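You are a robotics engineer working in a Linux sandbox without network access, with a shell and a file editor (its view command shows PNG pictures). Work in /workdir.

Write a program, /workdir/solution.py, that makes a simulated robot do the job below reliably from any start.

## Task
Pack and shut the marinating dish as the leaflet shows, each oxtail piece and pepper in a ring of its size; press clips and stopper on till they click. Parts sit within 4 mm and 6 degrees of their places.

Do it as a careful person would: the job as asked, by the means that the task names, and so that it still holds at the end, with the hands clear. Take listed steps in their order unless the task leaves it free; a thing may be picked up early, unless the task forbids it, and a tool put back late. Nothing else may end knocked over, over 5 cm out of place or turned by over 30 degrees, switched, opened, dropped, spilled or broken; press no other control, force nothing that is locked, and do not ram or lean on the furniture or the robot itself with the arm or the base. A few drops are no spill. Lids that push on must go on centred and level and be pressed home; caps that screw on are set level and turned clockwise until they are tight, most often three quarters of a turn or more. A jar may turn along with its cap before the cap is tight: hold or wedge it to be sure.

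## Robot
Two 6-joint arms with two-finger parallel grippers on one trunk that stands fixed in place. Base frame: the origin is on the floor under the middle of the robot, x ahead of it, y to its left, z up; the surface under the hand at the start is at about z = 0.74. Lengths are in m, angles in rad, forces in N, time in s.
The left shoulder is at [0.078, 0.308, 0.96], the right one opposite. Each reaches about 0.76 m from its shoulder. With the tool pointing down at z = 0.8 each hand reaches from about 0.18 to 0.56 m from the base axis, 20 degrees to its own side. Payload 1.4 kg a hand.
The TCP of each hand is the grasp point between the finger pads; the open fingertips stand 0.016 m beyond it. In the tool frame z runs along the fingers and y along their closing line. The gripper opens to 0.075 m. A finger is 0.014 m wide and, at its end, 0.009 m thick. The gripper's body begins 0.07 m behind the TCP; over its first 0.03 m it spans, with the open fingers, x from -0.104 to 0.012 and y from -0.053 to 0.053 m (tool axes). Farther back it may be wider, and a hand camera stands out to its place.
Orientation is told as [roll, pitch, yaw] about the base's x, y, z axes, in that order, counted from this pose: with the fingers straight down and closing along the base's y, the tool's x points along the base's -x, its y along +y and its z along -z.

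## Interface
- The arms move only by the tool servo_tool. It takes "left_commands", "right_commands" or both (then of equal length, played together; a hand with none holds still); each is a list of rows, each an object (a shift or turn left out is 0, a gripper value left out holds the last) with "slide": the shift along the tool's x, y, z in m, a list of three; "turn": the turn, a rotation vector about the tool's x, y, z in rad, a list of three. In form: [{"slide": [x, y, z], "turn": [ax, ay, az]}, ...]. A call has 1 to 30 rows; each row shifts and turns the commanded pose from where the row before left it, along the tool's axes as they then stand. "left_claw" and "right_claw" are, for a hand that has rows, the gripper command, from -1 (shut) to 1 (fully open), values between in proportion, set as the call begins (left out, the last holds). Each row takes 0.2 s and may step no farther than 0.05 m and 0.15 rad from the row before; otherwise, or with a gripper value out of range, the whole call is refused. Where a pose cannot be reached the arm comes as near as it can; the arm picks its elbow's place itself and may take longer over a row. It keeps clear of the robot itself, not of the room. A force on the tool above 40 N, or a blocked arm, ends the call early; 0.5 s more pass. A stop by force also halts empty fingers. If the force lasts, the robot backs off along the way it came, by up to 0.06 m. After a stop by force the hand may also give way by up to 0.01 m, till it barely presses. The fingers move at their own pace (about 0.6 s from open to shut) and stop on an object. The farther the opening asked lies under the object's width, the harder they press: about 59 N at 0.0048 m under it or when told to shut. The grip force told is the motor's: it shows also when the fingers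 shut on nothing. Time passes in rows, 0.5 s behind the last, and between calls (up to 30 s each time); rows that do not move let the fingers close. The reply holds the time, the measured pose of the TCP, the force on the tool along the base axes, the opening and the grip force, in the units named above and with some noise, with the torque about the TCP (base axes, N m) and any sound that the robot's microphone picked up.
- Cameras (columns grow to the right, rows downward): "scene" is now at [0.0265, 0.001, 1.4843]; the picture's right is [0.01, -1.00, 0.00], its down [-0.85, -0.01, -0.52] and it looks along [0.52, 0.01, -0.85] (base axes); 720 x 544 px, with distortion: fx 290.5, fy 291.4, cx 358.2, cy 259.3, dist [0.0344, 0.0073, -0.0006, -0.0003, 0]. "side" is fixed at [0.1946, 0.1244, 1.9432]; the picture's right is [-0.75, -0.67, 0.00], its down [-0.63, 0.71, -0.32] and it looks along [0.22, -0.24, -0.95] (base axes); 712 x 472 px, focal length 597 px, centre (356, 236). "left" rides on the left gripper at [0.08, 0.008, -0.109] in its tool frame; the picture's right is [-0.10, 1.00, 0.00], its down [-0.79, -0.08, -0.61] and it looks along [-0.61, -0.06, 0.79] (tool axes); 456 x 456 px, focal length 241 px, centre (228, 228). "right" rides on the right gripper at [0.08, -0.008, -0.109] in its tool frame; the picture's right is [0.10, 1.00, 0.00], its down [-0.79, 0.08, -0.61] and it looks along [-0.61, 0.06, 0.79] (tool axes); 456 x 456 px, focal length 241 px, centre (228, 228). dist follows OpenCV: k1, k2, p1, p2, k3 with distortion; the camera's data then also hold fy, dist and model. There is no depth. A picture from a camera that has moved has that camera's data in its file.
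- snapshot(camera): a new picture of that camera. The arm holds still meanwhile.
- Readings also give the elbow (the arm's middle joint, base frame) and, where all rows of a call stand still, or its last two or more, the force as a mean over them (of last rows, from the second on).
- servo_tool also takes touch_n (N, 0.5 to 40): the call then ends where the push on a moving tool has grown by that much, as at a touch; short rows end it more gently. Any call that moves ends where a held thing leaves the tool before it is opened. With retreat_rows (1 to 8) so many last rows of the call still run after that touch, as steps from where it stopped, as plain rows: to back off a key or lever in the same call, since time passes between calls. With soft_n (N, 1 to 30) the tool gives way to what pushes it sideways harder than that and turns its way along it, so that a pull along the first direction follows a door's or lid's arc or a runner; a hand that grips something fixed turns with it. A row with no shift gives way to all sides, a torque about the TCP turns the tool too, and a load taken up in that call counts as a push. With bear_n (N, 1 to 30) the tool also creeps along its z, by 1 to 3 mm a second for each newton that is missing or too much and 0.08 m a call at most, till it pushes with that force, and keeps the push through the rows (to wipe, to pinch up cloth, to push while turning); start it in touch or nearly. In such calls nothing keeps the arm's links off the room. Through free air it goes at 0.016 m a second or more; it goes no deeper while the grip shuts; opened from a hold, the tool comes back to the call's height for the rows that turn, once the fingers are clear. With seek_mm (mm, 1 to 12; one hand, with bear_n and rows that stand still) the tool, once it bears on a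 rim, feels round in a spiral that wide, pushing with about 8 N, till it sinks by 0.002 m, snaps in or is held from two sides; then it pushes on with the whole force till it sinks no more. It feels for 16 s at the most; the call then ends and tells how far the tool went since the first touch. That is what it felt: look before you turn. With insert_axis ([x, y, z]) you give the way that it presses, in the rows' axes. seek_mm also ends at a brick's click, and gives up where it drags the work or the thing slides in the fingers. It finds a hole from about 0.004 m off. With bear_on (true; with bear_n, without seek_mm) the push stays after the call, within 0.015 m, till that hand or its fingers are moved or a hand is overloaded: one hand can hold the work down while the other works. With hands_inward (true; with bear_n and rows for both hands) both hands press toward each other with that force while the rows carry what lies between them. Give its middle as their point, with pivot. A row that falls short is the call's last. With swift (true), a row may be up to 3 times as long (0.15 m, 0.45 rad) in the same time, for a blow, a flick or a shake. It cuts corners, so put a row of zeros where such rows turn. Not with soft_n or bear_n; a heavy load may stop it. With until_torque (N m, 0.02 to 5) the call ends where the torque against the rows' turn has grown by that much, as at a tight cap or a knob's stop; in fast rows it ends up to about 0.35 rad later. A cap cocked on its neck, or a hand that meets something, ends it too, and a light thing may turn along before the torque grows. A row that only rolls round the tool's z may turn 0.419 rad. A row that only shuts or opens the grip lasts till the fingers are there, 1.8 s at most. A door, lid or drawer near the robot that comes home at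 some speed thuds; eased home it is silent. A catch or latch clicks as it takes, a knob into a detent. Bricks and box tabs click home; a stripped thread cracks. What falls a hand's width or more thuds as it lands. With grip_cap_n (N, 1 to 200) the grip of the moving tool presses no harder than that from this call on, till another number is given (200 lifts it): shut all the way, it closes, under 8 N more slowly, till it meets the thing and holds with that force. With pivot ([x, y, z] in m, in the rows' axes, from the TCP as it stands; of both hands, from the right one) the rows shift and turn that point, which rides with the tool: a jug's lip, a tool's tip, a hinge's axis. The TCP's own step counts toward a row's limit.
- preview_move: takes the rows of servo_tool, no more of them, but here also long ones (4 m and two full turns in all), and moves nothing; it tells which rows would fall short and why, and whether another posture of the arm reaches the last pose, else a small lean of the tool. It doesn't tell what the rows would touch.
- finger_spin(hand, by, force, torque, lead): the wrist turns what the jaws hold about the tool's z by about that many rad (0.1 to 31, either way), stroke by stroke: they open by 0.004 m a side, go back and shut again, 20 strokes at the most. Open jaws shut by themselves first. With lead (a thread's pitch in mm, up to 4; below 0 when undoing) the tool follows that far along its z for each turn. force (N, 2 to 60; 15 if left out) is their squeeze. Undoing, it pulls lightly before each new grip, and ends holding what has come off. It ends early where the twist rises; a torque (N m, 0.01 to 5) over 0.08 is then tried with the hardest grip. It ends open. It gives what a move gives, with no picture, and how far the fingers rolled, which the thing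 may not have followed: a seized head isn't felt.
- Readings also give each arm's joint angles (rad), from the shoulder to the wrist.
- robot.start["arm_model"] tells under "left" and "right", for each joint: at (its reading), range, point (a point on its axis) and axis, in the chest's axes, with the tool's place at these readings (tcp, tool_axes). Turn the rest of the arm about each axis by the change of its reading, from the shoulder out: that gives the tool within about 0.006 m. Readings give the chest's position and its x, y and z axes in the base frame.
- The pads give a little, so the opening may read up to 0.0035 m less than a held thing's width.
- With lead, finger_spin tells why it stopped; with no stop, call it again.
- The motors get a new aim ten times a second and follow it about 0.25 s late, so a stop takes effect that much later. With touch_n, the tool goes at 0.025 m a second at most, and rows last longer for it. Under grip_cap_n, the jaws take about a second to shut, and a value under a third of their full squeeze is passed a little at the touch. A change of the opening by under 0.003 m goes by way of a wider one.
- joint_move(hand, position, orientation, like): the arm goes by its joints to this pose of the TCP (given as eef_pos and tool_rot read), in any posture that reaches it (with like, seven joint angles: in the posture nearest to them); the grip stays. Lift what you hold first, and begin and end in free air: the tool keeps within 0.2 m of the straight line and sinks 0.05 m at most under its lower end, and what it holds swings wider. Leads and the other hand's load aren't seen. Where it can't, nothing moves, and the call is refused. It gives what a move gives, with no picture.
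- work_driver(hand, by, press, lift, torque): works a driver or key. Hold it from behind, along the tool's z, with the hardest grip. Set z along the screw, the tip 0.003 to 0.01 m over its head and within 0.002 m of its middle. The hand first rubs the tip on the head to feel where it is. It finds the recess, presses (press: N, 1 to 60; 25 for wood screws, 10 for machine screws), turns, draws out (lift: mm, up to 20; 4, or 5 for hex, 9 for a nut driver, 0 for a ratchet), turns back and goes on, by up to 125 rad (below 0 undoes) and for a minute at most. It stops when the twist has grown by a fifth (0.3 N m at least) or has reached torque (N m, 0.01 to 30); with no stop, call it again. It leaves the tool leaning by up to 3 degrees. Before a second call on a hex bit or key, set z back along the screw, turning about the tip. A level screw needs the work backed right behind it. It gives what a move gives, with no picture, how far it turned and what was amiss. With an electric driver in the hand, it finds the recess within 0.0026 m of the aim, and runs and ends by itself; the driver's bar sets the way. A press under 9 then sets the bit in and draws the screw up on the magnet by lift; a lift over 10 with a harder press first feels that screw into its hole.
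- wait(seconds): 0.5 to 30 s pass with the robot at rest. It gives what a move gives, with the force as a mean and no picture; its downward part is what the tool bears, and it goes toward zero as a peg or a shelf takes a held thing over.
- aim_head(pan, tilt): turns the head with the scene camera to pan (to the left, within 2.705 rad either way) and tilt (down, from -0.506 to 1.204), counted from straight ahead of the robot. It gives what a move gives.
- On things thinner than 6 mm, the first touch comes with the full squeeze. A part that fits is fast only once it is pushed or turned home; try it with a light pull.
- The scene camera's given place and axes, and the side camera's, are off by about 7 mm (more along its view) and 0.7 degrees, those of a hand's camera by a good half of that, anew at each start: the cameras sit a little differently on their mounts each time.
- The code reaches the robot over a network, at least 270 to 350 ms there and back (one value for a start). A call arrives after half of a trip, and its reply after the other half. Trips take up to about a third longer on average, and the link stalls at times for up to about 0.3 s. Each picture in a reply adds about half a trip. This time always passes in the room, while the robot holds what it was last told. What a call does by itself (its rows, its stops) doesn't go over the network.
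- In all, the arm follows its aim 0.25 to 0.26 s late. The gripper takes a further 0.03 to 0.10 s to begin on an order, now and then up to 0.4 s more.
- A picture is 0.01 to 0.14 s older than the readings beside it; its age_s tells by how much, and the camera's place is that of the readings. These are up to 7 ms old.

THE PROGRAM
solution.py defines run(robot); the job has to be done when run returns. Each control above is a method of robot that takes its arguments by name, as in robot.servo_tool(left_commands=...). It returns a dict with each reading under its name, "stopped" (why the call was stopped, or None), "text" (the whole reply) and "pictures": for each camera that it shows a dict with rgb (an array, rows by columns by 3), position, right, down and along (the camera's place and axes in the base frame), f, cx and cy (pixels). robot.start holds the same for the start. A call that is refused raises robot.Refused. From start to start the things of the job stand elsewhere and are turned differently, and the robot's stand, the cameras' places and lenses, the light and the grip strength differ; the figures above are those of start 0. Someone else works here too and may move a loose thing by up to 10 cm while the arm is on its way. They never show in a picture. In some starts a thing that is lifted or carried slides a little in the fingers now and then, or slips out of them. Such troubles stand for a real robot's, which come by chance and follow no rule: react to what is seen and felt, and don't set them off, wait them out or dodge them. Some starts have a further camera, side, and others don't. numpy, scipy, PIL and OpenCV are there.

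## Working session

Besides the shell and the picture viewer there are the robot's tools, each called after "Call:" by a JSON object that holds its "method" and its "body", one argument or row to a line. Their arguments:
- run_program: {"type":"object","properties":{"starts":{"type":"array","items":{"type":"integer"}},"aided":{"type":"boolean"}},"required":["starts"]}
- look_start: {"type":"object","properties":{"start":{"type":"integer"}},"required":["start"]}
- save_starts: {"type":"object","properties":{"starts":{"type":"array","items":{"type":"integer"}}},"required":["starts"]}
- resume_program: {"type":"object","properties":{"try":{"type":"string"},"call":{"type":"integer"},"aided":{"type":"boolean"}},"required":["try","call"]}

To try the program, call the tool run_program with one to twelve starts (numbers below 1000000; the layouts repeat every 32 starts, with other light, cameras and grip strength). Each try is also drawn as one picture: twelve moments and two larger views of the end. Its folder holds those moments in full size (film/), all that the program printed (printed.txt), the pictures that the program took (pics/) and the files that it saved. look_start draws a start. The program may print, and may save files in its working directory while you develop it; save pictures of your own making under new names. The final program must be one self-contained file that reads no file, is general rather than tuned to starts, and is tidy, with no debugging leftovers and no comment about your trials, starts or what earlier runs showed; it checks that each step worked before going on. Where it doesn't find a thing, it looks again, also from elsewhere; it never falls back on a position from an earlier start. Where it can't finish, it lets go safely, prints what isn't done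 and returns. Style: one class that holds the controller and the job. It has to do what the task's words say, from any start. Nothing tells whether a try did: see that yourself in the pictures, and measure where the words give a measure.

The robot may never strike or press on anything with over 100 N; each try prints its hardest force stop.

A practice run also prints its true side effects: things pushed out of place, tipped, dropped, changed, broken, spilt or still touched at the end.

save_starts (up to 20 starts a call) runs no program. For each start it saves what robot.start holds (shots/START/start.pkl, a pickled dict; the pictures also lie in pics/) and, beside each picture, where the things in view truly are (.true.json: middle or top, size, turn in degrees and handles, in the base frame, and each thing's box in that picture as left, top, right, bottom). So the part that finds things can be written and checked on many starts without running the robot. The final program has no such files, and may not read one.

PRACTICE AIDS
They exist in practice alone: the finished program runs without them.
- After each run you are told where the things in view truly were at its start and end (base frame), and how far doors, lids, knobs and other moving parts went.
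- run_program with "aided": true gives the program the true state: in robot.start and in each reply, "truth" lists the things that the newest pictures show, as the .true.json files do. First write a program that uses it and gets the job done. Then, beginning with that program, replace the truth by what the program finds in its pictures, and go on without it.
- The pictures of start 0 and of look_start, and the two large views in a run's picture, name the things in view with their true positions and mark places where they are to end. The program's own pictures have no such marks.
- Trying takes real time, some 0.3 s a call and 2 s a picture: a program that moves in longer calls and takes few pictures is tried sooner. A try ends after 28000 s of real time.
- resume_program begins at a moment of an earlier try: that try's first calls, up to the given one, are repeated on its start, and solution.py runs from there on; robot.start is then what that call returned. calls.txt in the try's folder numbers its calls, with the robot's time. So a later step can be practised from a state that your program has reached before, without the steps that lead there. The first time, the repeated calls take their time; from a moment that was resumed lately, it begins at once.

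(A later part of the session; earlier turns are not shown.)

```bash
cd /workdir/dev; cat src/a_geom.py; sed -n 1,130p src/b_vision.py
```

```text
"""Pack the marinating dish with rack, peppers and oxtail, then shut it with lid, clips and stopper."""
import copy
import itertools
import math
from dataclasses import dataclass, field, replace

import cv2
import numpy as np
from scipy.optimize import least_squares, linear_sum_assignment
from scipy.spatial.transform import Rotation

MM = 0.001
DEG = math.pi / 180
TABLE = 0.74
SIDE = {"right": 1, "left": -1}
OTHER = {"right": "left", "left": "right"}


# ---------------------------------------------------------------- poses (4 x 4 matrices)

def shift(x=0.0, y=0.0, z=0.0):
    pose = np.eye(4)
    pose[:3, 3] = x, y, z
    return pose


def turn(axis, angle):
    """Turn about axis 0, 1 or 2; an array of angles gives an array of poses."""
    angle = np.asarray(angle, float)
    pose = np.tile(np.eye(4), angle.shape + (1, 1))
    i, j = (axis + 1) % 3, (axis + 2) % 3
    pose[..., i, i] = pose[..., j, j] = np.cos(angle)
    pose[..., j, i] = np.sin(angle)
    pose[..., i, j] = -np.sin(angle)
    return pose


def upright(x, y, z, yaw=0.0):
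    return shift(x, y, z) @ turn(2, yaw)


def step(twist):
    """The pose that a shift (first three numbers) and a rotation vector (last three) lead to."""
    pose = shift(*twist[:3])
    pose[:3, :3] = cv2.Rodrigues(np.array(twist[3:6], float))[0]
    return pose


def between(a, b):
    """The step from pose a to pose b, in the axes of a."""
    pose = np.linalg.solve(a, b)
    return np.r_[pose[:3, 3], Rotation.from_matrix(pose[:3, :3]).as_rotvec()]


def apply(pose, points):
    return np.asarray(points) @ pose[:3, :3].T + pose[:3, 3]


def spread_over(poses, points):
    return points @ poses[:, :3, :3].transpose(0, 2, 1) + poses[:, None, :3, 3]


def heading(pose):
    return math.atan2(pose[1, 0] - pose[0, 1], pose[0, 0] + pose[1, 1])


def lean(pose):
    return math.acos(min(1.0, max(-1.0, pose[2, 2])))


def apart(a, b):
    return math.hypot(a[0, 3] - b[0, 3], a[1, 3] - b[1, 3])


def wrap(angle, period=2 * math.pi):
    return (angle + period / 2) % period - period / 2


DOWN = np.diag([-1.0, 1.0, -1.0, 1.0])


# ---------------------------------------------------------------- the arms

SHOULDER = {"right": np.array([0.06, -0.3, 0.96]), "left": np.array([0.06, 0.3, 0.96])}
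UPPER_ARM, FOREARM, CRANK, WRIST = 0.264, math.hypot(0.06, 0.245), math.atan2(0.06, 0.245), 0.074
FLANGE = np.array([0.044, 0.0, 0.1663])
LOWEST = np.array([-2.4, -1.536, CRANK, -1.536, -1.536, -2.059])
HIGHEST = np.array([2.4, 2.059, 3.054, 1.536, 1.536, 2.059])
STIFFNESS = np.array([80.0, 80.0, 80.0, 10.0, 10.0, 10.0])      # N m a radian
MOUNT = {hand: upright(0.0801, -side * 0.0079, -0.1093, (90 - side * 5.6) * DEG) @ turn(0, -37.74 * DEG)
         for hand, side in SIDE.items()}                        # the camera in the tool's frame, as it is told


def forward(hand, q):
    return (upright(*SHOULDER[hand], q[0]) @ shift(0.02) @ turn(1, q[1]) @ shift(z=UPPER_ARM) @ turn(1, q[2])
            @ shift(-0.06, 0, 0.245) @ turn(1, q[3]) @ shift(z=WRIST) @ turn(0, q[4]) @ turn(2, q[5]) @ shift(*FLANGE))


def inverse(hand, pose):
    """Joint angles for one tool pose or an array of them; a pose too far away gives a straight elbow."""
    axes = pose[..., :3, :3]
    wrist = pose[..., :3, 3] - axes @ FLANGE - SHOULDER[hand]
    swing = np.arctan2(wrist[..., 1], wrist[..., 0])
    m = turn(2, -swing)[..., :3, :3] @ axes
    pitch = np.arctan2(m[..., 0, 2], m[..., 2, 2]) % (2 * math.pi)
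    out = np.hypot(wrist[..., 0], wrist[..., 1]) - 0.02 - WRIST * np.sin(pitch)
    up = wrist[..., 2] - WRIST * np.cos(pitch)
    bend = np.arccos(np.clip((out ** 2 + up ** 2 - UPPER_ARM ** 2 - FOREARM ** 2) / (2 * UPPER_ARM * FOREARM), -1, 1))
    raised = np.arctan2(out, up) - np.arctan2(FOREARM * np.sin(bend), UPPER_ARM + FOREARM * np.cos(bend))
    return np.stack([swing, raised, bend + CRANK, pitch - raised - bend - CRANK,
                     np.arcsin(np.clip(-m[..., 1, 2], -1, 1)), np.arctan2(m[..., 1, 0], m[..., 1, 1])], -1)


def give(hand, q):
    """By how much the joints' aims must lead for each newton that the tool is to push along x, y and z."""
    slopes = np.array([(forward(hand, q + 1e-5 * axis) - forward(hand, q))[:3, 3] / 1e-5 for axis in np.eye(6)])
    return slopes / STIFFNESS[:, None]


def gripper_outline():
    """Points on the edges of the shut gripper, and for each the way in which it moves as the jaws open."""
    def line(a, b, spacing):
        return np.linspace(a, b, int(np.linalg.norm(np.subtract(a, b)) / spacing) + 2)

    steps = [(16, -7, 7, 9.5, 4.5), (4.5, -34, 7, 10, 4.5), (-13, -54, 8, 18, 5), (-32.5, -104, 12, 20, 8)]
    finger = np.vstack([np.vstack([line((fin, y, z), (back, y, z), spacing) for y in (0, thick)]
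                                  + [[(x, thick / 2, z) for x in (fin, back)]]
                                  + [[(x, y, z - 9) for x in (fin, back) for y in (0, thick)]])
                        for z, fin, back, thick, spacing in steps])
    body = [line((x, -53, z), (x, 53, z), 18) for x in (-104, 12) for z in (-62, -100)]
    body += [line((-104, y, -62), (12, y, -62), 18) for y in (-53, 53)]
    body += [line((12, y, -102), (66, y, -102), 14) for y in (-14, 14)]
    body += [line((x, -22, z), (x, 22, z), 15) for x, z in ((62, -104), (82, -92), (100, -108), (98, -132))]
    body = np.vstack(body)
    points = np.vstack([finger, finger * (1, -1, 1), body]) * MM
    return points, np.outer(np.repeat([0.5, -0.5, 0.0], [len(finger), len(finger), len(body)]), (0, 1, 0))


GRIPPER, GRIPPER_OPENS = gripper_outline()
FINGER = np.array([(x, y, z) for z, fin, back, thick in ((16, -7, 7, 9), (-24, -37, 9, 14), (-54, -104, 12, 17))
                   for x in (fin, back) for y in (0, thick)]) * MM     # as the camera sees it, level by level
FINGER_EDGE = np.linspace((7, 9, 16), (8, 12, -62), 27) * MM                # on the side that faces the robot
WIDEST = 0.075
PINCH = 0.010       # how far beyond the TCP the pads hold a part


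@dataclass
class Block:
    """An obstacle: a box about the origin of its pose, with rounded upright edges."""
    pose: np.ndarray
    half: np.ndarray
    corner: float = 0.0

    def distance(self, points):
        over = np.abs((points - self.pose[:3, 3]) @ self.pose[:3, :3]) - self.half
        x, y, z = over[..., 0] + self.corner, over[..., 1] + self.corner, over[..., 2]
        flat = np.hypot(np.maximum(x, 0), np.maximum(y, 0)) + np.minimum(np.maximum(x, y), 0) - self.corner
        return np.hypot(np.maximum(flat, 0), np.maximum(z, 0)) + np.minimum(np.maximum(flat, z), 0)


def clearance(points, blocks, enough):
    """For each row of points, the least distance to the table and to the blocks, as far as it is under enough."""
    cloud = points.reshape(-1, 3)
    x, y, z = np.ascontiguousarray(cloud.T)
    least = np.minimum(z - TABLE, enough)
    low, high = np.array([x.min(), y.min(), z.min()]), np.array([x.max(), y.max(), z.max()])
    for block in blocks:
        middle, reach = block.pose[:3, 3], np.abs(block.pose[:3, :3]) @ block.half + enough
        if (low < middle + reach).all() and (high > middle - reach).all():
            near = np.flatnonzero(z < middle[2] + reach[2])
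            near = near[(np.abs(x[near] - middle[0]) < reach[0]) & (np.abs(y[near] - middle[1]) < reach[1])]
            least[near] = np.minimum(least[near], block.distance(cloud[near]))
    return least.reshape(points.shape[:-1]).min(-1)


# ---------------------------------------------------------------- the parts (sizes in mm, origin under the middle)

def box(x, y, half_x, half_y, low, high):
    return np.array([(x + a * half_x, y + b * half_y, z) for a in (1, -1) for b in (1, -1) for z in (low, high)]) * MM


def lathe(*profile, x=0.0, y=0.0, stretch=1.0):
    """The corners of a round solid from (radius, height) pairs; stretch makes it longer along y."""
    t = np.arange(28) * 2 * math.pi / 28
    return np.vstack([np.c_[x + r * np.cos(t), y + stretch * r * np.sin(t), np.full(28, z)] for r, z in profile]) * MM


def crown(radii, heights, top, inset, corners=range(12)):
    """The corners of a flat, uneven solid from the radius and height of its rim at every 30 degrees."""
    t, r, z = np.array([np.arange(12) * 30 * DEG, radii, heights])[:, list(corners)]
    return np.vstack([np.c_[r * np.cos(t), r * np.sin(t), z],
                      np.c_[(r - inset) * np.cos(t), (r - inset) * np.sin(t), np.full(len(t), top)]]) * MM


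def fourfold(x, y):
    return [(a * x, b * y) for a in (1, -1) for b in (1, -1)]


@dataclass(eq=False)
class Grip:
    turns: tuple            # ways in which the hand may face, in 24ths of a turn from the part's x
    width: float
    height: float
    cost: float = 0.0
    spare: float = 8        # how much wider the jaws must be as they come down
    skew: float = 0.0       # a turn and a roll of the hand that the part follows as the jaws shut
    roll: float = 0.0
    locks: bool = False     # held by its corners, the part does not follow the turn
    beyond: float = 0.0     # how far past the part's middle the fingers are
    plain: "Grip" = None    # for a makeshift, the grip that it ends in

    def tool(self, facing, tilt, shut=False):
        """The tool's pose in the frame of the part."""
        askew = turn(2, self.skew * self.locks) if shut else turn(2, self.skew) @ turn(0, self.roll)
        pads = turn(2, facing) @ shift(self.beyond * MM, 0, self.height * MM)
        return pads @ askew @ turn(1, -tilt) @ DOWN @ shift(z=-PINCH)


def with_makeshifts(grip, length, skews, rolls=(), offsets=()):
    """A grip on a block of that length, and askew ones that serve to bring the part out of a tight or far place."""
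    grips = [grip]
    for skew, roll, beyond in itertools.product((0, *skews, *np.negative(skews)), (0, *rolls), (0, *offsets)):
        if (skew or roll or beyond) and not (roll and beyond):
            across = grip.width * math.cos(skew * DEG) + length * abs(math.sin(skew * DEG)) + 0.15 * abs(roll)
            cost = grip.cost + 1 + 6 * (skew / max(skews)) ** 2 + abs(roll) / 3 + beyond / 2
            grips.append(replace(grip, cost=cost, spare=8 + across - grip.width, skew=skew * DEG, roll=roll * DEG,
                                 locks=grip.width > length, beyond=beyond, plain=grip))
    return tuple(grips)


@dataclass(eq=False)
class Kind:
    name: str
    layers: list            # (colour, least step of that colour at an edge, convex solids that show it)
    bulk: list              # (x, y, half x, half y, low, high, corner radius) of the room it takes
    patch: tuple = None     # (colour, its height, its length, its width) as seen from above
    grips: tuple = ()
    turns: tuple = (0, 12)  # turns that leave it as well placed, in 24ths
    swing: float = 6 * DEG  # how far its heading may be off in the head's picture
    force: float = 200.0
    holes: np.ndarray = None


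ANY = tuple(range(24))
ALONG = (23, 0, 1, 11, 12, 13)
FLOOR, RIM, PLATE, LID_UNDER, LID_TOP, KNOB_TOP = 6, 60, 7, 8, 12, 34
PEPPER_RINGS, SMALL_RINGS, LARGE_RINGS = [(36, 0), (-36, 0)], [(0, 44), (0, -44)], fourfold(76, 38)
TABS = fourfold(139.5, 38)

DISH = Kind(
    "dish",
    [("glass", 0.06, [np.vstack([lathe((7, 1.5), (7, RIM), x=x, y=y) for x, y in fourfold(118, 75)])]
      + [box(x, y, 15, 13.5, 54, RIM) for x, y in fourfold(138, 38)])],
    [(a * 124, 0, 3, 82, 0, RIM, 0) for a in (1, -1)] + [(0, a * 81, 125, 3, 0, RIM, 0) for a in (1, -1)]
    + [(x, y, 14, 14, 0, RIM, 0) for x, y in TABS])
RACK = Kind(
    "rack",
    [("teal", 0.12, [box(0, 0, 117.5, 74.5, PLATE - 3, PLATE), box(0, 0, 12, 5, PLATE, 42)]
      + [lathe((radius, PLATE), (radius, PLATE + 8), x=x, y=y)
         for radius, rings in ((28, SMALL_RINGS), (34.5, LARGE_RINGS)) for x, y in rings])],
    [(0, 0, 117.5, 74.5, 0, PLATE + 8, 0), (0, 0, 12, 5, 0, 42, 0)], ("teal", PLATE, 237, 152),
    with_makeshifts(Grip((0, 12), 10, 31), 24, (15, 30)) + with_makeshifts(Grip((6, 18), 24, 31, 0.3), 10, (15, 30))
    + (Grip((0, 12), 10, 37, 1.5),),
    holes=np.array([(x + r * math.cos(k * 60 * DEG), y + r * math.sin(k * 60 * DEG), PLATE - 0.2)
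                    for x, y in SMALL_RINGS + LARGE_RINGS for k, r in enumerate([13] * 6 + [0])]
                   + [(x, y, PLATE - 0.2) for x, y in PEPPER_RINGS]) * MM)
RING_WALLS = ("shade", 0.12, [lathe((radius, PLATE - 0.5), (radius - 0.6, PLATE + 4.5), x=x, y=y) for radius, rings
                              in ((17.3, PEPPER_RINGS), (27.4, SMALL_RINGS), (33.7, LARGE_RINGS)) for x, y in rings])
LID = Kind(
    "lid",
    [("teal", 0.10, [lathe((20, LID_TOP), (20, KNOB_TOP))]
      + [box(x + a * 11, y, 1.5, 11.5, LID_TOP, LID_TOP + 3) for x, y in TABS for a in (1, -1)]),
     ("teal", 0.04, [box(a * 117.5, 0, 2, 68, 1, LID_UNDER) for a in (1, -1)]
      + [box(0, a * 74.5, 111, 2, 1, LID_UNDER) for a in (1, -1)]),
     ("glass", 0.03, [box(0, 0, 125, 82, LID_UNDER, LID_TOP)]
      + [box(x, y, 15, 14, LID_UNDER, LID_TOP) for x, y in fourfold(138, 38)])],
    [(0, 0, 125, 82, 0, LID_TOP, 0), (0, 0, 20, 20, 0, KNOB_TOP, 20)] + [(x, y, 14, 14, 0, 15, 0) for x, y in TABS],
    ("teal", 23, 52, 40), (Grip(ANY, 40, 24),))
TRAY = Kind(
    "tray", [("glass", 0.08, [np.vstack([lathe((4, 0), (15, 12), (15, 14), x=x, y=y) for x, y in fourfold(104, 61)])])],
    [(a * 115, 0, 4, 76, 0, 17, 0) for a in (1, -1)] + [(0, a * 72, 119, 4, 0, 17, 0) for a in (1, -1)],
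    ("white", 10, 238, 152))
PEPPER = Kind(
    "pepper", [("orange", 0.15, [lathe((8, 0), (12.5, 9), (15, 21), (12, 27), (6, 29))])],
    [(0, 0, 15.5, 15.5, 0, 32, 15.5)], ("orange", 16, 33, 28), (Grip(ANY, 31, 19),), ANY, 0.0, 20)
SMALL = Kind(
    "small oxtail",
    [("curry", 0.1, [crown((18.0, 19.2, 19.8, 14.9, 14.0, 15.1, 19.9, 18.5, 22.3, 17.9, 18.4, 20.4),
                           (29, 29.5, 33.5, 31.5, 28, 29.5, 29.5, 35, 31.5, 28.5, 32.5, 34.5), 35.4, 4.7)])],
    [(0, 0, 21.5, 19.5, 0, 35, 18)], ("curry", 32, 38, 34),
    (Grip(ANY, 43, 25), Grip(ANY, 43, 25, 0.4, beyond=-3)), ANY, 15 * DEG, 25)
LARGE = Kind(
    "large oxtail",
    [("curry", 0.1, [crown((24.6, 25.3, 20.5, 21.6, 23.4, 24.0, 26.6, 26.3, 16.2, 17.4, 23.9, 25.4),
                           (32, 28.5, 29.5, 30, 32.5, 31, 31.5, 32, 33, 34, 32.5, 33.5), 33.3, 1.9, half)
                     for half in (range(9), (8, 9, 10, 11, 0, 2))])],
    [(0, 0, 28, 23.5, 0, 35, 23)], ("curry", 32, 52, 41),
    (Grip(ALONG, 48, 25), Grip(ANY, 55, 25, 0.7)), ANY, 15 * DEG, 25)
CLIP = Kind(
    "clip",
    [("blue", 0.2, [box(0, 0, 18.2, 7.1, 16.3, 22.8)] + [box(a * 16.8, 0, 1.4, 7.1, 0.8, 22.8) for a in (1, -1)])],
    [(0, 0, 18.5, 8, 0, 23, 0)], ("blue", 16, 41, 21),
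    with_makeshifts(Grip((6, 18), 37, 17), 16, (12, 21, 29), (-12, 12))
```

```bash
cd /workdir/dev; cat pdev.py | cut -c1-220; cat wrap.py | cut -c1-200
```

```text
def tp(t):
    P=tpose(t);return P@turn(2,math.pi/2) if kindof(t) in (CLIP,LARGE,SMALL) else P
_fit=fit;_last=[None];_all=[]
def fit(*a,**k):
    _last[0]=_fit(*a,**k);_all.append(_last[0]);return _last[0]
def f1(x): return '['+' '.join('%.1f'%v for v in np.ravel(x))+']'
class Dev(DishPacker):
    def note(s,*a):
        s.f.write(f"{len(s.robot.log)-1} {s.state['time_s']:.0f}s "+' '.join(map(str,a))+'\n');s.f.flush()
    def true(s,kind,pose):
        c=[t for t in s.robot.truth or [] if kindof(t) is kind or (kind in OXTAIL and kindof(t) in OXTAIL)]
        t=min(c,key=lambda t:apart(tp(t),pose)) if c else None
        return t if t and apart(tp(t),pose)<.08 else None
    def err(s,kind,pose):
        t=s.true(kind,pose)
        if not t: return ''
        return 'err'+f1(np.r_[(pose[:3,3]-tp(t)[:3,3])/MM,wrap(heading(pose)-heading(tp(t)),2*math.pi if kind in OXTAIL else math.pi)/DEG])+(' WRONGSIZE' if kindof(t) is not kind else '')
    def rel(s,c):
        TP=s.held(c.hand) if s.arms[c.hand].holds else c.thing.pose
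        t=s.true(c.thing.kind,TP);h=c.site.host and s.true(c.site.host.kind,c.site.host.pose)
        if not(t and h): return ''
        H=tp(h);H=H@turn(2,math.pi*round(wrap(heading(c.site.host.pose)-heading(H))/math.pi))
        e=between(H@c.site.offset@turn(2,c.spin),tp(t));y=wrap(heading(tp(t))-heading(H@c.site.offset@turn(2,c.spin)),math.pi)
        P=np.linalg.solve(H@c.site.offset@turn(2,c.spin),tp(t))
        return 'TRUE'+f1(np.r_[P[:3,3]/MM,y/DEG])+f" tilt {t['tilt']}"+(' EST'+f1(np.linalg.solve(c.site.pose()@turn(2,c.spin),TP)[:3,3]/MM))
    def call(s,name,**k):
        r=super().call(name,**k)
        if r.get('heard') or r.get('stopped') or 'out of reach' in r['text'] or 'would meet' in r['text']: s.note('  !!',r.get('heard',''),r.get('stopped') or '',*[l[:200] for l in r['text'].split('\n') if 'reach' in l o
        return r
    def look(s,h):
        v=super().look(h);s.robot.log[-1][1].update(camera_pose=v.camera,tool=v.tool,hidden=np.packbits(v.hidden),tag='',items=[]);v.items=s.robot.log[-1][1]['items'];return v
    def sg(s):
        g=_last[0];return f'sup {g.support:.2f} c{g.contrast:.2f} seen {g.seen:.2f} h{g.holes}'
    def locate(s,view,thing,*a,**k):
        _all.clear();p=super().locate(view,thing,*a,**k);_last[0]=next((g for g in _all if g.pose is p),None) or max(_all,key=lambda g:g.contrast);q=_last[0].pose
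        if hasattr(view,'items'): view.items.append((thing.kind.name,q))
        s.note('   locate',thing.kind.name,'NONE' if p is None else '',s.sg(),'moved',f1(mmdeg(between(thing.pose,q))),s.err(thing.kind,q));return p
    def check_hold(s,h,view,**k):
        arm=s.arms[h];b=arm.in_hand.copy();r=super().check_hold(h,view,**k);q=view.tool@arm.in_hand;view.items.append((arm.holds.kind.name,q))
        s.note('   hold',s.sg(),'gap %.1f'%(s.gap(h)/MM),'moved',f1(mmdeg(between(b,arm.in_hand))),s.err(arm.holds.kind,q));return r
    def calibrate(s,h):
        super().calibrate(h);s.note('calibrated',h,f1(s.arms[h].errors[:6]/DEG),f1(mmdeg(s.arms[h].errors[6:12])),f1(mmdeg(s.arms[h].errors[12:18])))
    def survey(s):
        v=super().survey();s.note('survey',len(s.things),' '.join(f'{t.kind.name[:4]}{s.err(t.kind,t.pose)[3:]}' for t in s.things if not t.seat and t.kind is not TRAY));return v
    def plan(s,*a):
        t=_tm.process_time();c=super().plan(*a);g=c.grip
        s.note('PLAN',c.thing.kind.name,f1(c.thing.pose[:3,3]/MM),c.hand,'seat' if c.site.final else 'REST',f1(c.site.pose()[:3,3]/MM),f'cost {c.cost:.1f} w{g.width} face {c.facing/DEG:.0f} tilt {c.tilt/DEG:.0f} spin {c.
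    def st(s,h): return f"F{f1(s.state[h+'_contact_force'])} M{f1(np.array(s.state[h+'_torque'][:2])*10)} lag{f1((s.arms[h].aim[:3,3]-s.reading(h)[:3,3])/MM)}"
    def lower(s,h,goal,heights,**k):
        m=super().lower(h,goal,heights,**k);s.note('  lower',f1(np.array(heights)/MM),'at',f1((s.tool(h)-goal)[:3,3]/MM),s.st(h));return m
    def push(s,h,goal,lag,*a,**k):
        r=super().push(h,goal,lag,*a,**k);s.note('  push',a,'at',f1((s.tool(h)-goal)[:3,3]/MM),f1(mmdeg(between(goal,s.tool(h)))[3:]),s.st(h));return r
    def touch_down(s,h,goal,*a):
        n=len(s.robot.log);r=super().touch_down(h,goal,*a);s.note('  touch',len(s.robot.log)-n,'h %.1f'%(r/MM),'at',f1((s.tool(h)-goal)[:3,3]/MM),s.st(h));return r
    def home_in(s,h,goal,*a):
        n=len(s.robot.log);r=super().home_in(h,goal,*a);s.note('   home',len(s.robot.log)-n,'at',f1((s.tool(h)-goal)[:3,3]/MM),s.st(h));return r
    def lead(s,h,aims):
        super().lead(h,aims)
        if len(aims)==1: s.note('  lead',f1(s.tool(h)[:3,3]/MM),s.st(h))
    def grasp(s,c):
        r=super().grasp(c);s.note(' take',r,'gap %.1f'%(s.gap(c.hand)/MM));return r
    def take_aim(s,c,*a,**k):
        g=super().take_aim(c,*a,**k);s.note('  aim: tool off',f1(mmdeg(between(g,s.tool(c.hand)))),'world',f1((s.tool(c.hand)-g)[:3,3]/MM),s.rel(c));return g
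    def sits(s,kind,miss,l):
        r=super().sits(kind,miss,l);s.note('  sits',kind.name,r,f1(mmdeg(miss)));return r
    def advance(s):
        _os.makedirs('states',exist_ok=True);open(f'states/{len(s.robot.log)-1}.pkl','wb').write(dump_state(s));return super().advance()
    def final(s):
        T=s.robot.truth or [];d=s.true(DISH,s.one(DISH).pose);r=s.true(RACK,s.one(RACK).pose)
        if not(d and r): return ''
        D,R=tp(d),tp(r);R=R@turn(2,math.pi*round(wrap(heading(D)-heading(R))/math.pi));o='rack'+f1(mmdeg(between(D,R))[[0,1,5]])
        for t in T:
            if kindof(t) in FOOD and apart(tp(t),D)<.11:
                S=[x for st in STEPS if st[0] is kindof(t) for x in st[2]];o+=' %s%.1f/%.1f%s'%(t['name'][:2],min(apart(tp(t),R@x) for x in S)/MM,min(apart(tp(t),D@x) for x in S)/MM,' TILT%d'%t['tilt'] if t['tilt']>2 els
        return o
    def inspect(s,things,**k):
        super().inspect(things,**k);s.note(' INSPECTED',all(t.seat for t in things),'est',f1(mmdeg(between(s.one(DISH).pose,s.one(RACK).pose))[[0,1,5]]),s.final())
    def press(s,h,t,tool):
        s.note(' PRESS',t.kind.name,s.latched);return super().press(h,t,tool)
    def sidestep(s,h,g,w):
        r=super().sidestep(h,g,w);s.note('  SIDESTEP',f1((r-g)[:3,3]/MM));return r
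    def attempt(s,*moves):
        def wrapped(m):
            def f():
                try: return m()
                except Setback: raise
                except Exception:
                    import traceback;s.note('EXCEPTION',traceback.format_exc()[-900:]);raise
            return f
        return super().attempt(*map(wrapped,moves))
    def correct(s,c,t,*a):
        s.note(' CORRECT',c.thing.kind.name,s.rel(c));return super().correct(c,t,*a)
    def confirm(s,c,t):
        try: super().confirm(c,t)
        finally: s.note(' CONFIRM',c.thing.kind.name,bool(c.thing.seat),s.rel(c))
_init=Setback.__init__
def run(robot):
    r=Logged(robot)
    if RESUME:
        r.start=dict(r.start,pictures={h:dict(position=[0,0,0],right=[1,0,0],down=[0,1,0],along=[0,0,1]) for h in SIDE});r.log+=[('pad',{},{})]*RESUME[0]
        for k,v in RESUME[2].items(): r.start.setdefault(k,v)
    s=Dev(r);s.f=open('notes.txt','w')
    if RESUME: load_state(s,_b64.b64decode(RESUME[1]))
    if 'START' in globals(): vars(s).update(START)
    def init(e,*a): _init(e,*a);s.note('SETBACK',a[0])
    Setback.__init__=init
    try: s.probe() if hasattr(s,'probe') else s.run()
    finally:
        r.log[0]=('start',{},dict(r.log[0][2],pictures={n:dict(p,rgb=cv2.imencode('.jpg',p['rgb'])[1]) for n,p in r.log[0][2]['pictures'].items() if 'rgb' in p}))
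        r.save();s.note('END')
import pickle as _pk, time as _tm
np.set_printoptions(precision=3,suppress=True,linewidth=170)
KINDS={'clip':CLIP,'dish':DISH,'rack':RACK,'lid':LID,'pepper':PEPPER,'small':SMALL,'large':LARGE,'stopper':STOPPER}
def kindof(t): return next((v for k,v in KINDS.items() if k in t['name']),None)
def tpose(t): return upright(*t['centre'][:2],t['foot_top_z'][0],t['yaw']*DEG)
def mmdeg(x): return np.r_[x[:3]/MM,x[3:6]/DEG].round(1)
class Logged:
    def __init__(s,robot):
        s.r=robot;s.start=robot.start;s.Refused=robot.Refused;s.log=[('start',{},dict(robot.start))];s.truth=robot.start.get('truth');s.notes=[]
    def __getattr__(s,name):
        def f(**kw):
            r=getattr(s.r,name)(**kw);s.log.append((name,kw,dict(r,pictures={n:dict(p,rgb=cv2.imencode('.jpg',p['rgb'],[cv2.IMWRITE_JPEG_QUALITY,97,cv2.IMWRITE_JPEG_SAMPLING_FACTOR,cv2.IMWRITE_JPEG_SA
            if r.get('truth') and r.get('pictures'): s.truth=r['truth']
            return r
        return f
    def save(s): _pk.dump(s.log,open('log.pkl','wb'))
import io as _io, base64 as _b64, os as _os
def _globals():
    ks=[DISH,RACK,LID,TRAY,PEPPER,SMALL,LARGE,CLIP,STOPPER];G={k.name:k for k in ks}
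    for i,st in enumerate(_STEPS0):
        for j,o in enumerate(st[2]): G[f'seat{i}_{j}']=o
    for c in (Thing,Site,Arm,Block): G[c.__name__]=c
    return G
_STEPS0=list(STEPS)
def dump_state(s):
    ids={id(v):k for k,v in _globals().items()}
    def enc(o,memo):
        if id(o) in ids: return ('G',ids[id(o)])
        if isinstance(o,(Thing,Site,Arm,Block)):
            if id(o) in memo: return ('R',memo[id(o)])
            memo[id(o)]=n=len(memo);return ('O',type(o).__name__,n,{k:enc(v,memo) for k,v in vars(o).items()})
        if isinstance(o,(list,tuple)): return ('L' if isinstance(o,list) else 'T',[enc(v,memo) for v in o])
        if isinstance(o,dict): return ('D',{k:enc(v,memo) for k,v in o.items()})
        return ('A',o.tolist()) if isinstance(o,np.ndarray) else ('V',o.item() if isinstance(o,np.generic) else o)
    return _pk.dumps(enc({k:v for k,v in vars(s).items() if k not in ('robot','state','f')},{}))
def load_state(s,b):
    G=_globals();memo={}
    def dec(o):
        t=o[0]
        if t=='G': return G[o[1]]
        if t=='R': return memo[o[1]]
        if t=='O':
            x=memo[o[2]]=object.__new__(G[o[1]]);vars(x).update({k:dec(v) for k,v in o[3].items()});return x
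        if t in 'LT': return (list if t=='L' else tuple)(dec(v) for v in o[1])
        if t=='D': return {k:dec(v) for k,v in o[1].items()}
        return np.array(o[1]) if t=='A' else o[1]
    vars(s).update(dec(_pk.loads(b)))
RESUME=None
```

```bash
cd /workdir/dev; sed -n 130,445p src/b_vision.py
```

```text
    with_makeshifts(Grip((6, 18), 37, 17), 16, (12, 21, 29), (-12, 12))
    + with_makeshifts(Grip((0, 12), 16, 17, 0.5), 37, (13, 26, 40), (-12, 12), (7,)),
    swing=24 * DEG)
STOPPER = Kind(
    "stopper", [("red", 0.15, [lathe((11, 12.5), (11, 25)), lathe((5.5, 0), (5.5, 12.5))])],
    [(0, 0, 11, 11, 0, 25, 11)], ("red", 18, 26, 21), (Grip(ANY, 22, 22),), ANY, 0.0)
FLAT = (DISH, RACK, LID, TRAY)
OXTAIL = (SMALL, LARGE)
FOOD = (PEPPER,) + OXTAIL
CLICKING = (CLIP, STOPPER)

# The leaflet's steps in order: the part, the part that takes it, its seats on that, and how deep it sinks into them.
STEPS = [(RACK, DISH, [shift(z=FLOOR * MM)], (RIM - FLOOR) * MM)]
STEPS += [(kind, RACK, [shift(x * MM, y * MM, PLATE * MM) for x, y in rings], (RIM - FLOOR - PLATE) * MM)
          for kind, rings in zip(FOOD, (PEPPER_RINGS, SMALL_RINGS, LARGE_RINGS))]
STEPS += [(LID, DISH, [shift(z=(RIM - LID_UNDER) * MM)], LID_UNDER * MM),
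          (CLIP, LID, [upright(x * MM, y * MM, -6 * MM, 90 * DEG) for x, y in TABS], 16 * MM),
          (STOPPER, LID, [shift(z=21.5 * MM)], 12.5 * MM)]
RINGS = [seat for kind, _, seats, _ in STEPS if kind in FOOD for seat in seats]
COUNT = {DISH: 1, TRAY: 1, **{kind: len(seats) for kind, _, seats, _ in STEPS}}


# ---------------------------------------------------------------- pictures

CELL = 0.002
NEAREST = 0.03
CHART = np.dstack(np.meshgrid(np.arange(0.1, 1.0, CELL), np.arange(-0.9, 0.9, CELL), 0.0))


class View:
    """A picture without distortion, the pose of its camera, and the pixels that the hand hides."""

    def __init__(self, picture, camera):
        self.camera, self.focal = camera, picture["f"]
        self.rgb = picture["rgb"]
        self.centre = np.array([picture["cx"], picture["cy"]]) - 0.5
        if "dist" in picture:
            lens = np.array([[self.focal, 0, self.centre[0]], [0, picture["fy"], self.centre[1]], [0, 0, 1]])
            ideal = lens.copy()
            ideal[1, 1] = self.focal
            self.rgb = cv2.undistort(self.rgb, lens, np.asarray(picture["dist"]), None, ideal)
        self.smooth = cv2.GaussianBlur(self.rgb.astype(np.float32), (0, 0), 0.6) + 6
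        self.hues = np.moveaxis(3 * self.smooth / self.smooth.sum(-1, keepdims=True), -1, 0)
        self.hidden = np.ones(self.rgb.shape[:2], np.uint8)
        self.hidden[3:-3, 3:-3] = 0
        self.maps = {}

    def local(self, points):
        return (points - self.camera[:3, 3]) @ self.camera[:3, :3]

    def pixels(self, points):
        local = self.local(points)
        return local[..., :2] / np.maximum(local[..., 2:], 0.005) * self.focal + self.centre

    def on_level(self, pixels, height):
        pixels = np.asarray(pixels, float)
        rays = np.insert((np.atleast_2d(pixels) - self.centre) / self.focal, 2, 1.0, axis=1) @ self.camera[:3, :3].T
        points = self.camera[:3, 3] + rays * (height - self.camera[2, 3]) / np.minimum(rays[:, 2:], -0.02)
        return points.reshape(pixels.shape[:-1] + (3,))

    def hide(self, points):
        """Mark the pixels that the hull of these points covers."""
        hull = cv2.convexHull(np.clip(self.pixels(points), -4000, 4000).astype(np.int32))
        cv2.fillConvexPoly(self.hidden, hull, 1)
        cv2.polylines(self.hidden, [hull], True, 1, 3)

    def shows(self, pixels):
        col, row = (np.clip(np.rint(pixels[..., k]), 0, self.hidden.shape[1 - k] - 1).astype(int) for k in (0, 1))
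        return self.hidden[row, col] == 0

    def colour(self, name):
        """How much of that colour each pixel has, whatever its brightness."""
        if name not in self.maps:
            r, g, b = self.hues
            self.maps[name] = {"teal": (g + b) / 2 - r, "glass": np.minimum(b - r, 0.1), "blue": np.maximum(b - g, 0),
                               "red": r - 2 * g + b, "orange": np.maximum(r - 1.5 * g, 0), "curry": g - b,
                               "shade": -np.log(self.smooth[..., 1])}[name]
        return self.maps[name]

    def chart(self, name, height):
        """From above, the cells of CHART at that height which have that colour and no other."""
        r, g, b = self.hues
        wood = np.median(self.smooth[(r - b > 0.45) & (g > b)], 0)
        grey = np.minimum(0.55 - np.abs(r - b) / (3 * (wood[0] - wood[2]) / wood.sum()), 0.25 - np.abs(r - g))
        tests = {"teal": (g - r - 0.3, b - r - 0.25, 0.2 + g - b), "blue": (b - g - 0.24,),
                 "red": (r - 2 * g + b - 0.65, 0.22 + b - g), "orange": (r - 1.5 * g - 0.28, g - b - 0.22),
                 "curry": (g - b - 0.46, np.maximum(r - g - 0.2, self.smooth[..., 0] / 250 - 1), 0.45 + 1.5 * g - r),
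                 "grey": (grey,),
                 "white": (grey, self.smooth[..., 2] / wood[2] - 1.5),
                 "wood": (-grey, 0.62 + b - g, g - b - 0.1, 0.75 + g - r, r - g, self.smooth[..., 0] / wood[0] - 0.45)}
        pixels = self.pixels(CHART + (0, 0, height))
        return ((sample(np.minimum.reduce(tests[name]), pixels) > 0) & self.shows(pixels)).astype(np.uint8)

    def holes(self):
        """The middles of the small spots that are not teal and have teal all round."""
        if "holes" not in self.maps:
            teal = self.smooth[..., 1:].mean(-1) - self.smooth[..., 0]
            around = cv2.morphologyEx(teal, cv2.MORPH_CLOSE, cv2.getStructuringElement(cv2.MORPH_ELLIPSE, (19, 19)))
            depth = (around - teal) / np.maximum(around, 15) * (around > 15)
            _, labels, stats, _ = cv2.connectedComponentsWithStats((depth > 0.38).astype(np.uint8))
            spots = []
            for label, (x, y, w, h, area) in enumerate(stats):
                inside = min(x, y) > 0 and x + w < depth.shape[1] and y + h < depth.shape[0]
                if label and 4 <= area <= 260 and max(w, h) <= 20 and area >= 0.5 * w * h and inside:
                    window = np.s_[y - 1:y + h + 1, x - 1:x + w + 1]
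                    near = cv2.dilate((labels[window] == label).astype(np.uint8), np.ones((3, 3)))
                    m = cv2.moments(np.clip((depth[window] - 0.15) / 0.45, 0, 1) * near)
                    if depth[window].max() > 0.6:
                        spots.append((x - 1 + m["m10"] / m["m00"], y - 1 + m["m01"] / m["m00"]))
            self.maps["holes"] = np.array(spots).reshape(-1, 2)
        return self.maps["holes"]


def sample(image, pixels):
    flat = pixels.reshape(-1, pixels.shape[-2], 2).astype(np.float32)
    return cv2.remap(image, flat, None, cv2.INTER_LINEAR, borderMode=cv2.BORDER_REPLICATE).reshape(pixels.shape[:-1])


def contours(cells):
    return cv2.findContours(cells, cv2.RETR_EXTERNAL, cv2.CHAIN_APPROX_SIMPLE)[0]


def patches(kind, view, foot):
    """Where patches lie that could be this part, standing at that height: (how unlike, size, pose), best first."""
    colour, height, length, width = kind.patch
    cells = view.chart(colour, foot + height * MM)
    disc = cv2.getStructuringElement(cv2.MORPH_ELLIPSE, (9, 9) if colour in ("teal", "white") else (3, 3))
    cells = cv2.morphologyEx(cells, cv2.MORPH_CLOSE, np.ones((3, 3)))
    cv2.drawContours(cells, contours(cells), -1, 1, cv2.FILLED)
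    found = []
    for contour in contours(cv2.morphologyEx(cells, cv2.MORPH_OPEN, disc)):
        m = cv2.moments(cv2.convexHull(contour))
        if m["m00"] > 4:
            spread, axes = np.linalg.eigh(np.array([[m["mu20"], m["mu11"]], [m["mu11"], m["mu02"]]]) / m["m00"])
            sides = np.sqrt(spread[::-1]) * (3.5 if length > 100 else 4) * CELL + CELL
            unlike = np.linalg.norm(np.log(sides / (length * MM, width * MM)))
            x, y = CHART[0, 0, :2] + np.array([m["m10"], m["m01"]]) / m["m00"] * CELL
            found.append((unlike, math.sqrt(sides.prod()), upright(x, y, foot, math.atan2(axes[1, 1], axes[0, 1]))))
    return sorted(found, key=lambda entry: entry[0])


def table_edge(view, dish):
    """The x of the table's near edge: before the dish, the picture turns from floor to brighter and redder wood."""
    cells = CHART[np.abs(CHART[:, 0, 1] - dish[1, 3] - 0.1) < 0.4][:, CHART[0, :, 0] < max(dish[0, 3] - 0.08, 0.12)]
    woody = 3 * np.log(view.smooth[..., 0]) - 2 * np.log(view.smooth[..., 2])
    woody = sample(woody, view.pixels(cells + (0, 0, TABLE)))
    return cells[0, np.median(woody[:, 4:] - woody[:, :-4], 0).argmax() + 2, 0]


def leaflet_feet(view):
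    """The middles of the lower edges of the leaflets: long edges with the table before them and paper behind."""
    grey = view.chart("grey", TABLE).astype(np.float32)

    def band(near, far):
        window = round((far - near) / CELL), round(0.42 / CELL)
        return cv2.blur(np.roll(grey, -round((near + far) / 2 / CELL), 1), window)

    score = np.minimum(band(0.002, 0.014) - band(-0.014, -0.002), 1.4 * band(0.18, 0.24)) * (CHART[..., 0] > 0.45)
    feet = []
    while score.max() > 0.55:
        foot = CHART[np.unravel_index(score.argmax(), score.shape)] + (0, 0, TABLE)
        score[np.abs(CHART[..., 1] - foot[1]) < 0.4] = 0
        feet.append(foot)
    return feet


def outline(solids, pose, view, spacing=2.5):
    """Points on the outline of these solids: in the part's frame, as pixels, and the way out of the outline."""
    found, hulls = [], []
    for solid in solids:
        depth = view.local(apply(pose, solid))[:, 2]
        if depth.max() <= NEAREST:
            continue
        if depth.min() <= NEAREST:          # cut off what lies behind the camera
            a, b = (k.ravel() for k in np.meshgrid(np.flatnonzero(depth > NEAREST), np.flatnonzero(depth <= NEAREST)))
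            cut = solid[a] + (solid[b] - solid[a]) * ((depth[a] - NEAREST) / (depth[a] - depth[b]))[:, None]
            solid = np.vstack([solid[depth > NEAREST], cut])
            depth = view.local(apply(pose, solid))[:, 2]
        corners = view.pixels(apply(pose, solid))
        a = cv2.convexHull(corners.astype(np.float32), returnPoints=False)[:, 0]
        b = np.roll(a, -1)
        along = corners[b] - corners[a]
        length = np.linalg.norm(along, axis=1) + 1e-9
        normal = np.c_[along[:, 1], -along[:, 0]] / length[:, None]
        ends = np.r_[0, np.cumsum(length)]
        at = np.arange(spacing / 2, ends[-1], spacing)
        edge = np.searchsorted(ends, at) - 1
        t = ((at - ends[edge]) / length[edge])[:, None]
        w = t * depth[a[edge], None] / (t * depth[a[edge], None] + (1 - t) * depth[b[edge], None])
        found.append(np.c_[solid[a[edge]] * (1 - w) + solid[b[edge]] * w, corners[a[edge]] + along[edge] * t,
                           normal[edge], np.full(len(at), len(hulls))])
        hulls.append((normal, (corners[a] * normal).sum(1)))
    found = np.vstack(found + [np.zeros((0, 8))])
    found = found[(np.abs(found[:, 3:5] - view.centre) < 1.5 * view.centre).all(1)]
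    for index, (normal, offset) in enumerate(hulls):
        outside = ((found[:, 3:5] + 1.5 * found[:, 5:7]) @ normal.T - offset).max(1) > 0
        found = found[outside | (found[:, 7] == index)]
    return found[:, :3], found[:, 3:5], found[:, 5:7]


def edges(image, pixels, normals, reach):
    """Along each normal, where the colour falls off most steeply, and by how much."""
    t = np.arange(-reach - 1, reach + 1.01, 0.5)
    profile = sample(image, pixels[:, None] + normals[:, None] * t[:, None])
    fall, t, rows = profile[:, :-4] - profile[:, 4:], t[2:-2], np.arange(len(pixels))
    peak = (fall[:, 1:-1] >= fall[:, :-2]) & (fall[:, 1:-1] > fall[:, 2:])
    best = 1 + (peak * fall[:, 1:-1] * np.exp(-0.5 * (t[1:-1] / reach) ** 2)).argmax(1)
    before, top, after = fall[rows, best - 1], fall[rows, best], fall[rows, best + 1]
    fine = np.clip(0.5 * (before - after) / np.minimum(before - 2 * top + after, -1e-6), -1, 1)
    return t[best] + 0.5 * fine, top * peak[rows, best - 1]


def search(kind, view, guess, span, yaws, pitch):
    """The shift (up to span, in steps of pitch) and turn of the guess whose outline the picture bears out best."""
    ticks = np.arange(-round(span / pitch), round(span / pitch) + 1) * pitch
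    shifts = np.array([(x, y, 0.0) for x in ticks for y in ticks])
    blur = max(1.0, 0.5 * pitch * view.focal / np.linalg.norm(guess[:3, 3] - view.camera[:3, 3]))
    total, seen = np.zeros((2, len(yaws), len(shifts)))
    for colour, least, solids in kind.layers:
        image = cv2.GaussianBlur(view.colour(colour), (0, 0), 0.7 * blur)
        for k, yaw in enumerate(yaws):
            pose = guess @ turn(2, yaw)
            points, pixels, normals = outline(solids, pose, view)
            every = len(points) // 110 + 1
            points, normals = apply(pose, points[::every]), normals[::every] * 1.3 * blur
            for first in range(0, len(shifts) if len(points) > 1 else 0, 4000):
                part = np.s_[first:first + 4000]
                pixels = view.pixels(points + shifts[part, None])
                length = np.linalg.norm(np.gradient(pixels, axis=1), axis=-1)
                length = np.minimum(length, 4 * every) * view.shows(pixels)
                fall = sample(image, pixels - normals) - sample(image, pixels + normals)
                total[k, part] += (np.tanh(fall / (2.5 * least)) * length).sum(1)
                seen[k, part] += length.sum(1)
    if kind.holes is not None and len(view.holes()):
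        spots = np.ones(view.hidden.shape, np.uint8)
        spots[tuple(np.rint(view.holes()).astype(int).T[::-1])] = 0
        spots = np.exp(-0.5 * (cv2.distanceTransform(spots, cv2.DIST_L2, 3) / blur) ** 2)
        for k, yaw in enumerate(yaws):
            holes = apply(guess @ turn(2, yaw), kind.holes) + shifts[:, None]
            total[k] += 10 * sample(spots, view.pixels(holes)).sum(1)
    score = total / (0.6 * seen + 0.4 * seen.max() + 1)
    k, best = np.unravel_index(score.argmax(), score.shape)
    return shift(*shifts[best]) @ guess @ turn(2, yaws[k])


@dataclass
class Sight:
    pose: np.ndarray
    weight: np.ndarray      # what the picture alone tells of the pose: the inverse of its covariance
    support: float          # the share of the outline in view that has an edge on it
    seen: float             # the share of the outline that is in view
    holes: int
    contrast: float         # how well the colour falls off across the outline, from -1 to 1

    def is_clear(self, kind, spread):
        blur = np.sqrt(np.diag(np.linalg.inv(self.weight + np.diag(np.power(spread, -2.0))))[:2]).max()
        least_seen, most_blur = (0.08, 0.003) if kind in FLAT else (0.5, 0.002)
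        return (self.support > 0.45 or self.holes > 9) and self.seen > least_seen and blur < most_blur


def fit(kind, view, guess, spread, reaches=(8, 5, 3, 2), start=None):
    """Fit the pose to the picture; spread is how far the guess may be off, along and about its axes."""
    prior = np.zeros((7, 7))
    prior[:6, :6] = np.diag(np.asarray(spread) ** -2.0) if np.ndim(spread) == 1 else np.linalg.inv(spread)
    prior[6, 6] = 0.5 ** -2                 # the seventh unknown: how many pixels blur adds to every outline
    pose, fat = guess if start is None else start, 0.0
    for reach in reaches:
        marks, in_view, in_all, contrast = [np.zeros((0, 8))], 0, 1, 0.0
        for colour, least, solids in kind.layers:
            points, pixels, normals = outline(solids, pose, view)
            shown = view.shows(pixels) & view.shows(pixels + 2 * normals) & view.shows(pixels - 2 * normals)
            in_view, in_all = in_view + shown.sum(), in_all + len(shown)
            if shown.any():
                points, pixels, normals = points[shown], pixels[shown], normals[shown]
                offset, fall = edges(view.colour(colour), pixels, normals, reach)
                inside, outside = sample(view.colour(colour), pixels + np.multiply.outer((-1.5, 1.5), normals))
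                contrast += np.tanh((inside - outside) / (2.5 * least)).sum()
                pixels = pixels + normals * offset[:, None]
                marks.append(np.c_[points, pixels, normals, np.ones(len(points))][(fall > least) & view.shows(pixels)])
        if kind.holes is not None and reach <= 5 and len(view.holes()):
            gaps = np.linalg.norm(view.holes()[:, None] - view.pixels(apply(pose, kind.holes)), axis=2)
            pairs = np.c_[kind.holes[gaps.argmin(1)], view.holes()][gaps.min(1) < min(reach, 3.5)]
            marks += [np.c_[pairs, np.tile([*axis, 0], (len(pairs), 1))] for axis in np.eye(2) * 4]
        points, pixels, normals, is_edge = np.split(np.vstack(marks), [3, 5, 7], axis=1)
        for _ in range(4):
            local = view.local(apply(pose, points))
            miss = ((view.pixels(apply(pose, points)) - pixels) * normals).sum(1) + fat * is_edge[:, 0]
            pull = np.c_[normals, -(normals * local[:, :2]).sum(1) / local[:, 2]] * view.focal / local[:, 2:]
            pull = pull @ view.camera[:3, :3].T @ pose[:3, :3]
            slope = np.c_[pull, np.cross(points, pull), is_edge]
            trust = 0.5 / (1 + (miss / np.linalg.norm(normals, axis=1) / (0.35 * reach)) ** 2)
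            weight = slope.T @ (slope * trust[:, None])
            gradient = slope.T @ (trust * miss) + prior @ np.r_[between(guess, pose), fat]
            change = -np.linalg.solve(weight + prior, gradient)
            pose, fat = pose @ step(change), fat + change[6]
    weight = weight[:6, :6] - np.outer(weight[:6, 6], weight[6, :6]) / (weight[6, 6] + prior[6, 6])
    good = np.abs(miss) < 0.75 * reach * np.linalg.norm(normals, axis=1)
    on_edge = is_edge[:, 0] > 0
    return Sight(pose, weight, (good & on_edge).sum() / max(in_view, 12), in_view / in_all,
                 (good & ~on_edge).sum() // 2, contrast / max(in_view, 12))


def fingertips(pictures):
    """The pixels of the two open fingertips, from pictures with different backgrounds."""
    stack = np.stack([cv2.GaussianBlur(rgb[150:270].astype(np.float32), (0, 0), 0.7) for rgb in pictures])
    vivid = cv2.resize(np.median(2 * stack.max(-1) - stack.min(-1), 0), None, fx=4, fy=4, interpolation=cv2.INTER_CUBIC)
    tips = []
    for left in (100, 234):
        half = vivid[:, 4 * left:4 * (left + 122)]
        dark, bright = np.percentile(half[320:], 15), np.median(half[80:240])
        labels = cv2.connectedComponents((half < 0.55 * dark + 0.45 * bright).astype(np.uint8))[1]
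        rows, cols = np.nonzero(labels == 1 + np.bincount(labels[400:].ravel(), minlength=2)[1:].argmax())
        if not len(rows):
            return None
        tips.append((left + (cols[rows < rows.min() + 14].mean() - 1.5) / 4, 150 + (rows.min() - 2) / 4))
    return np.array(tips)
```

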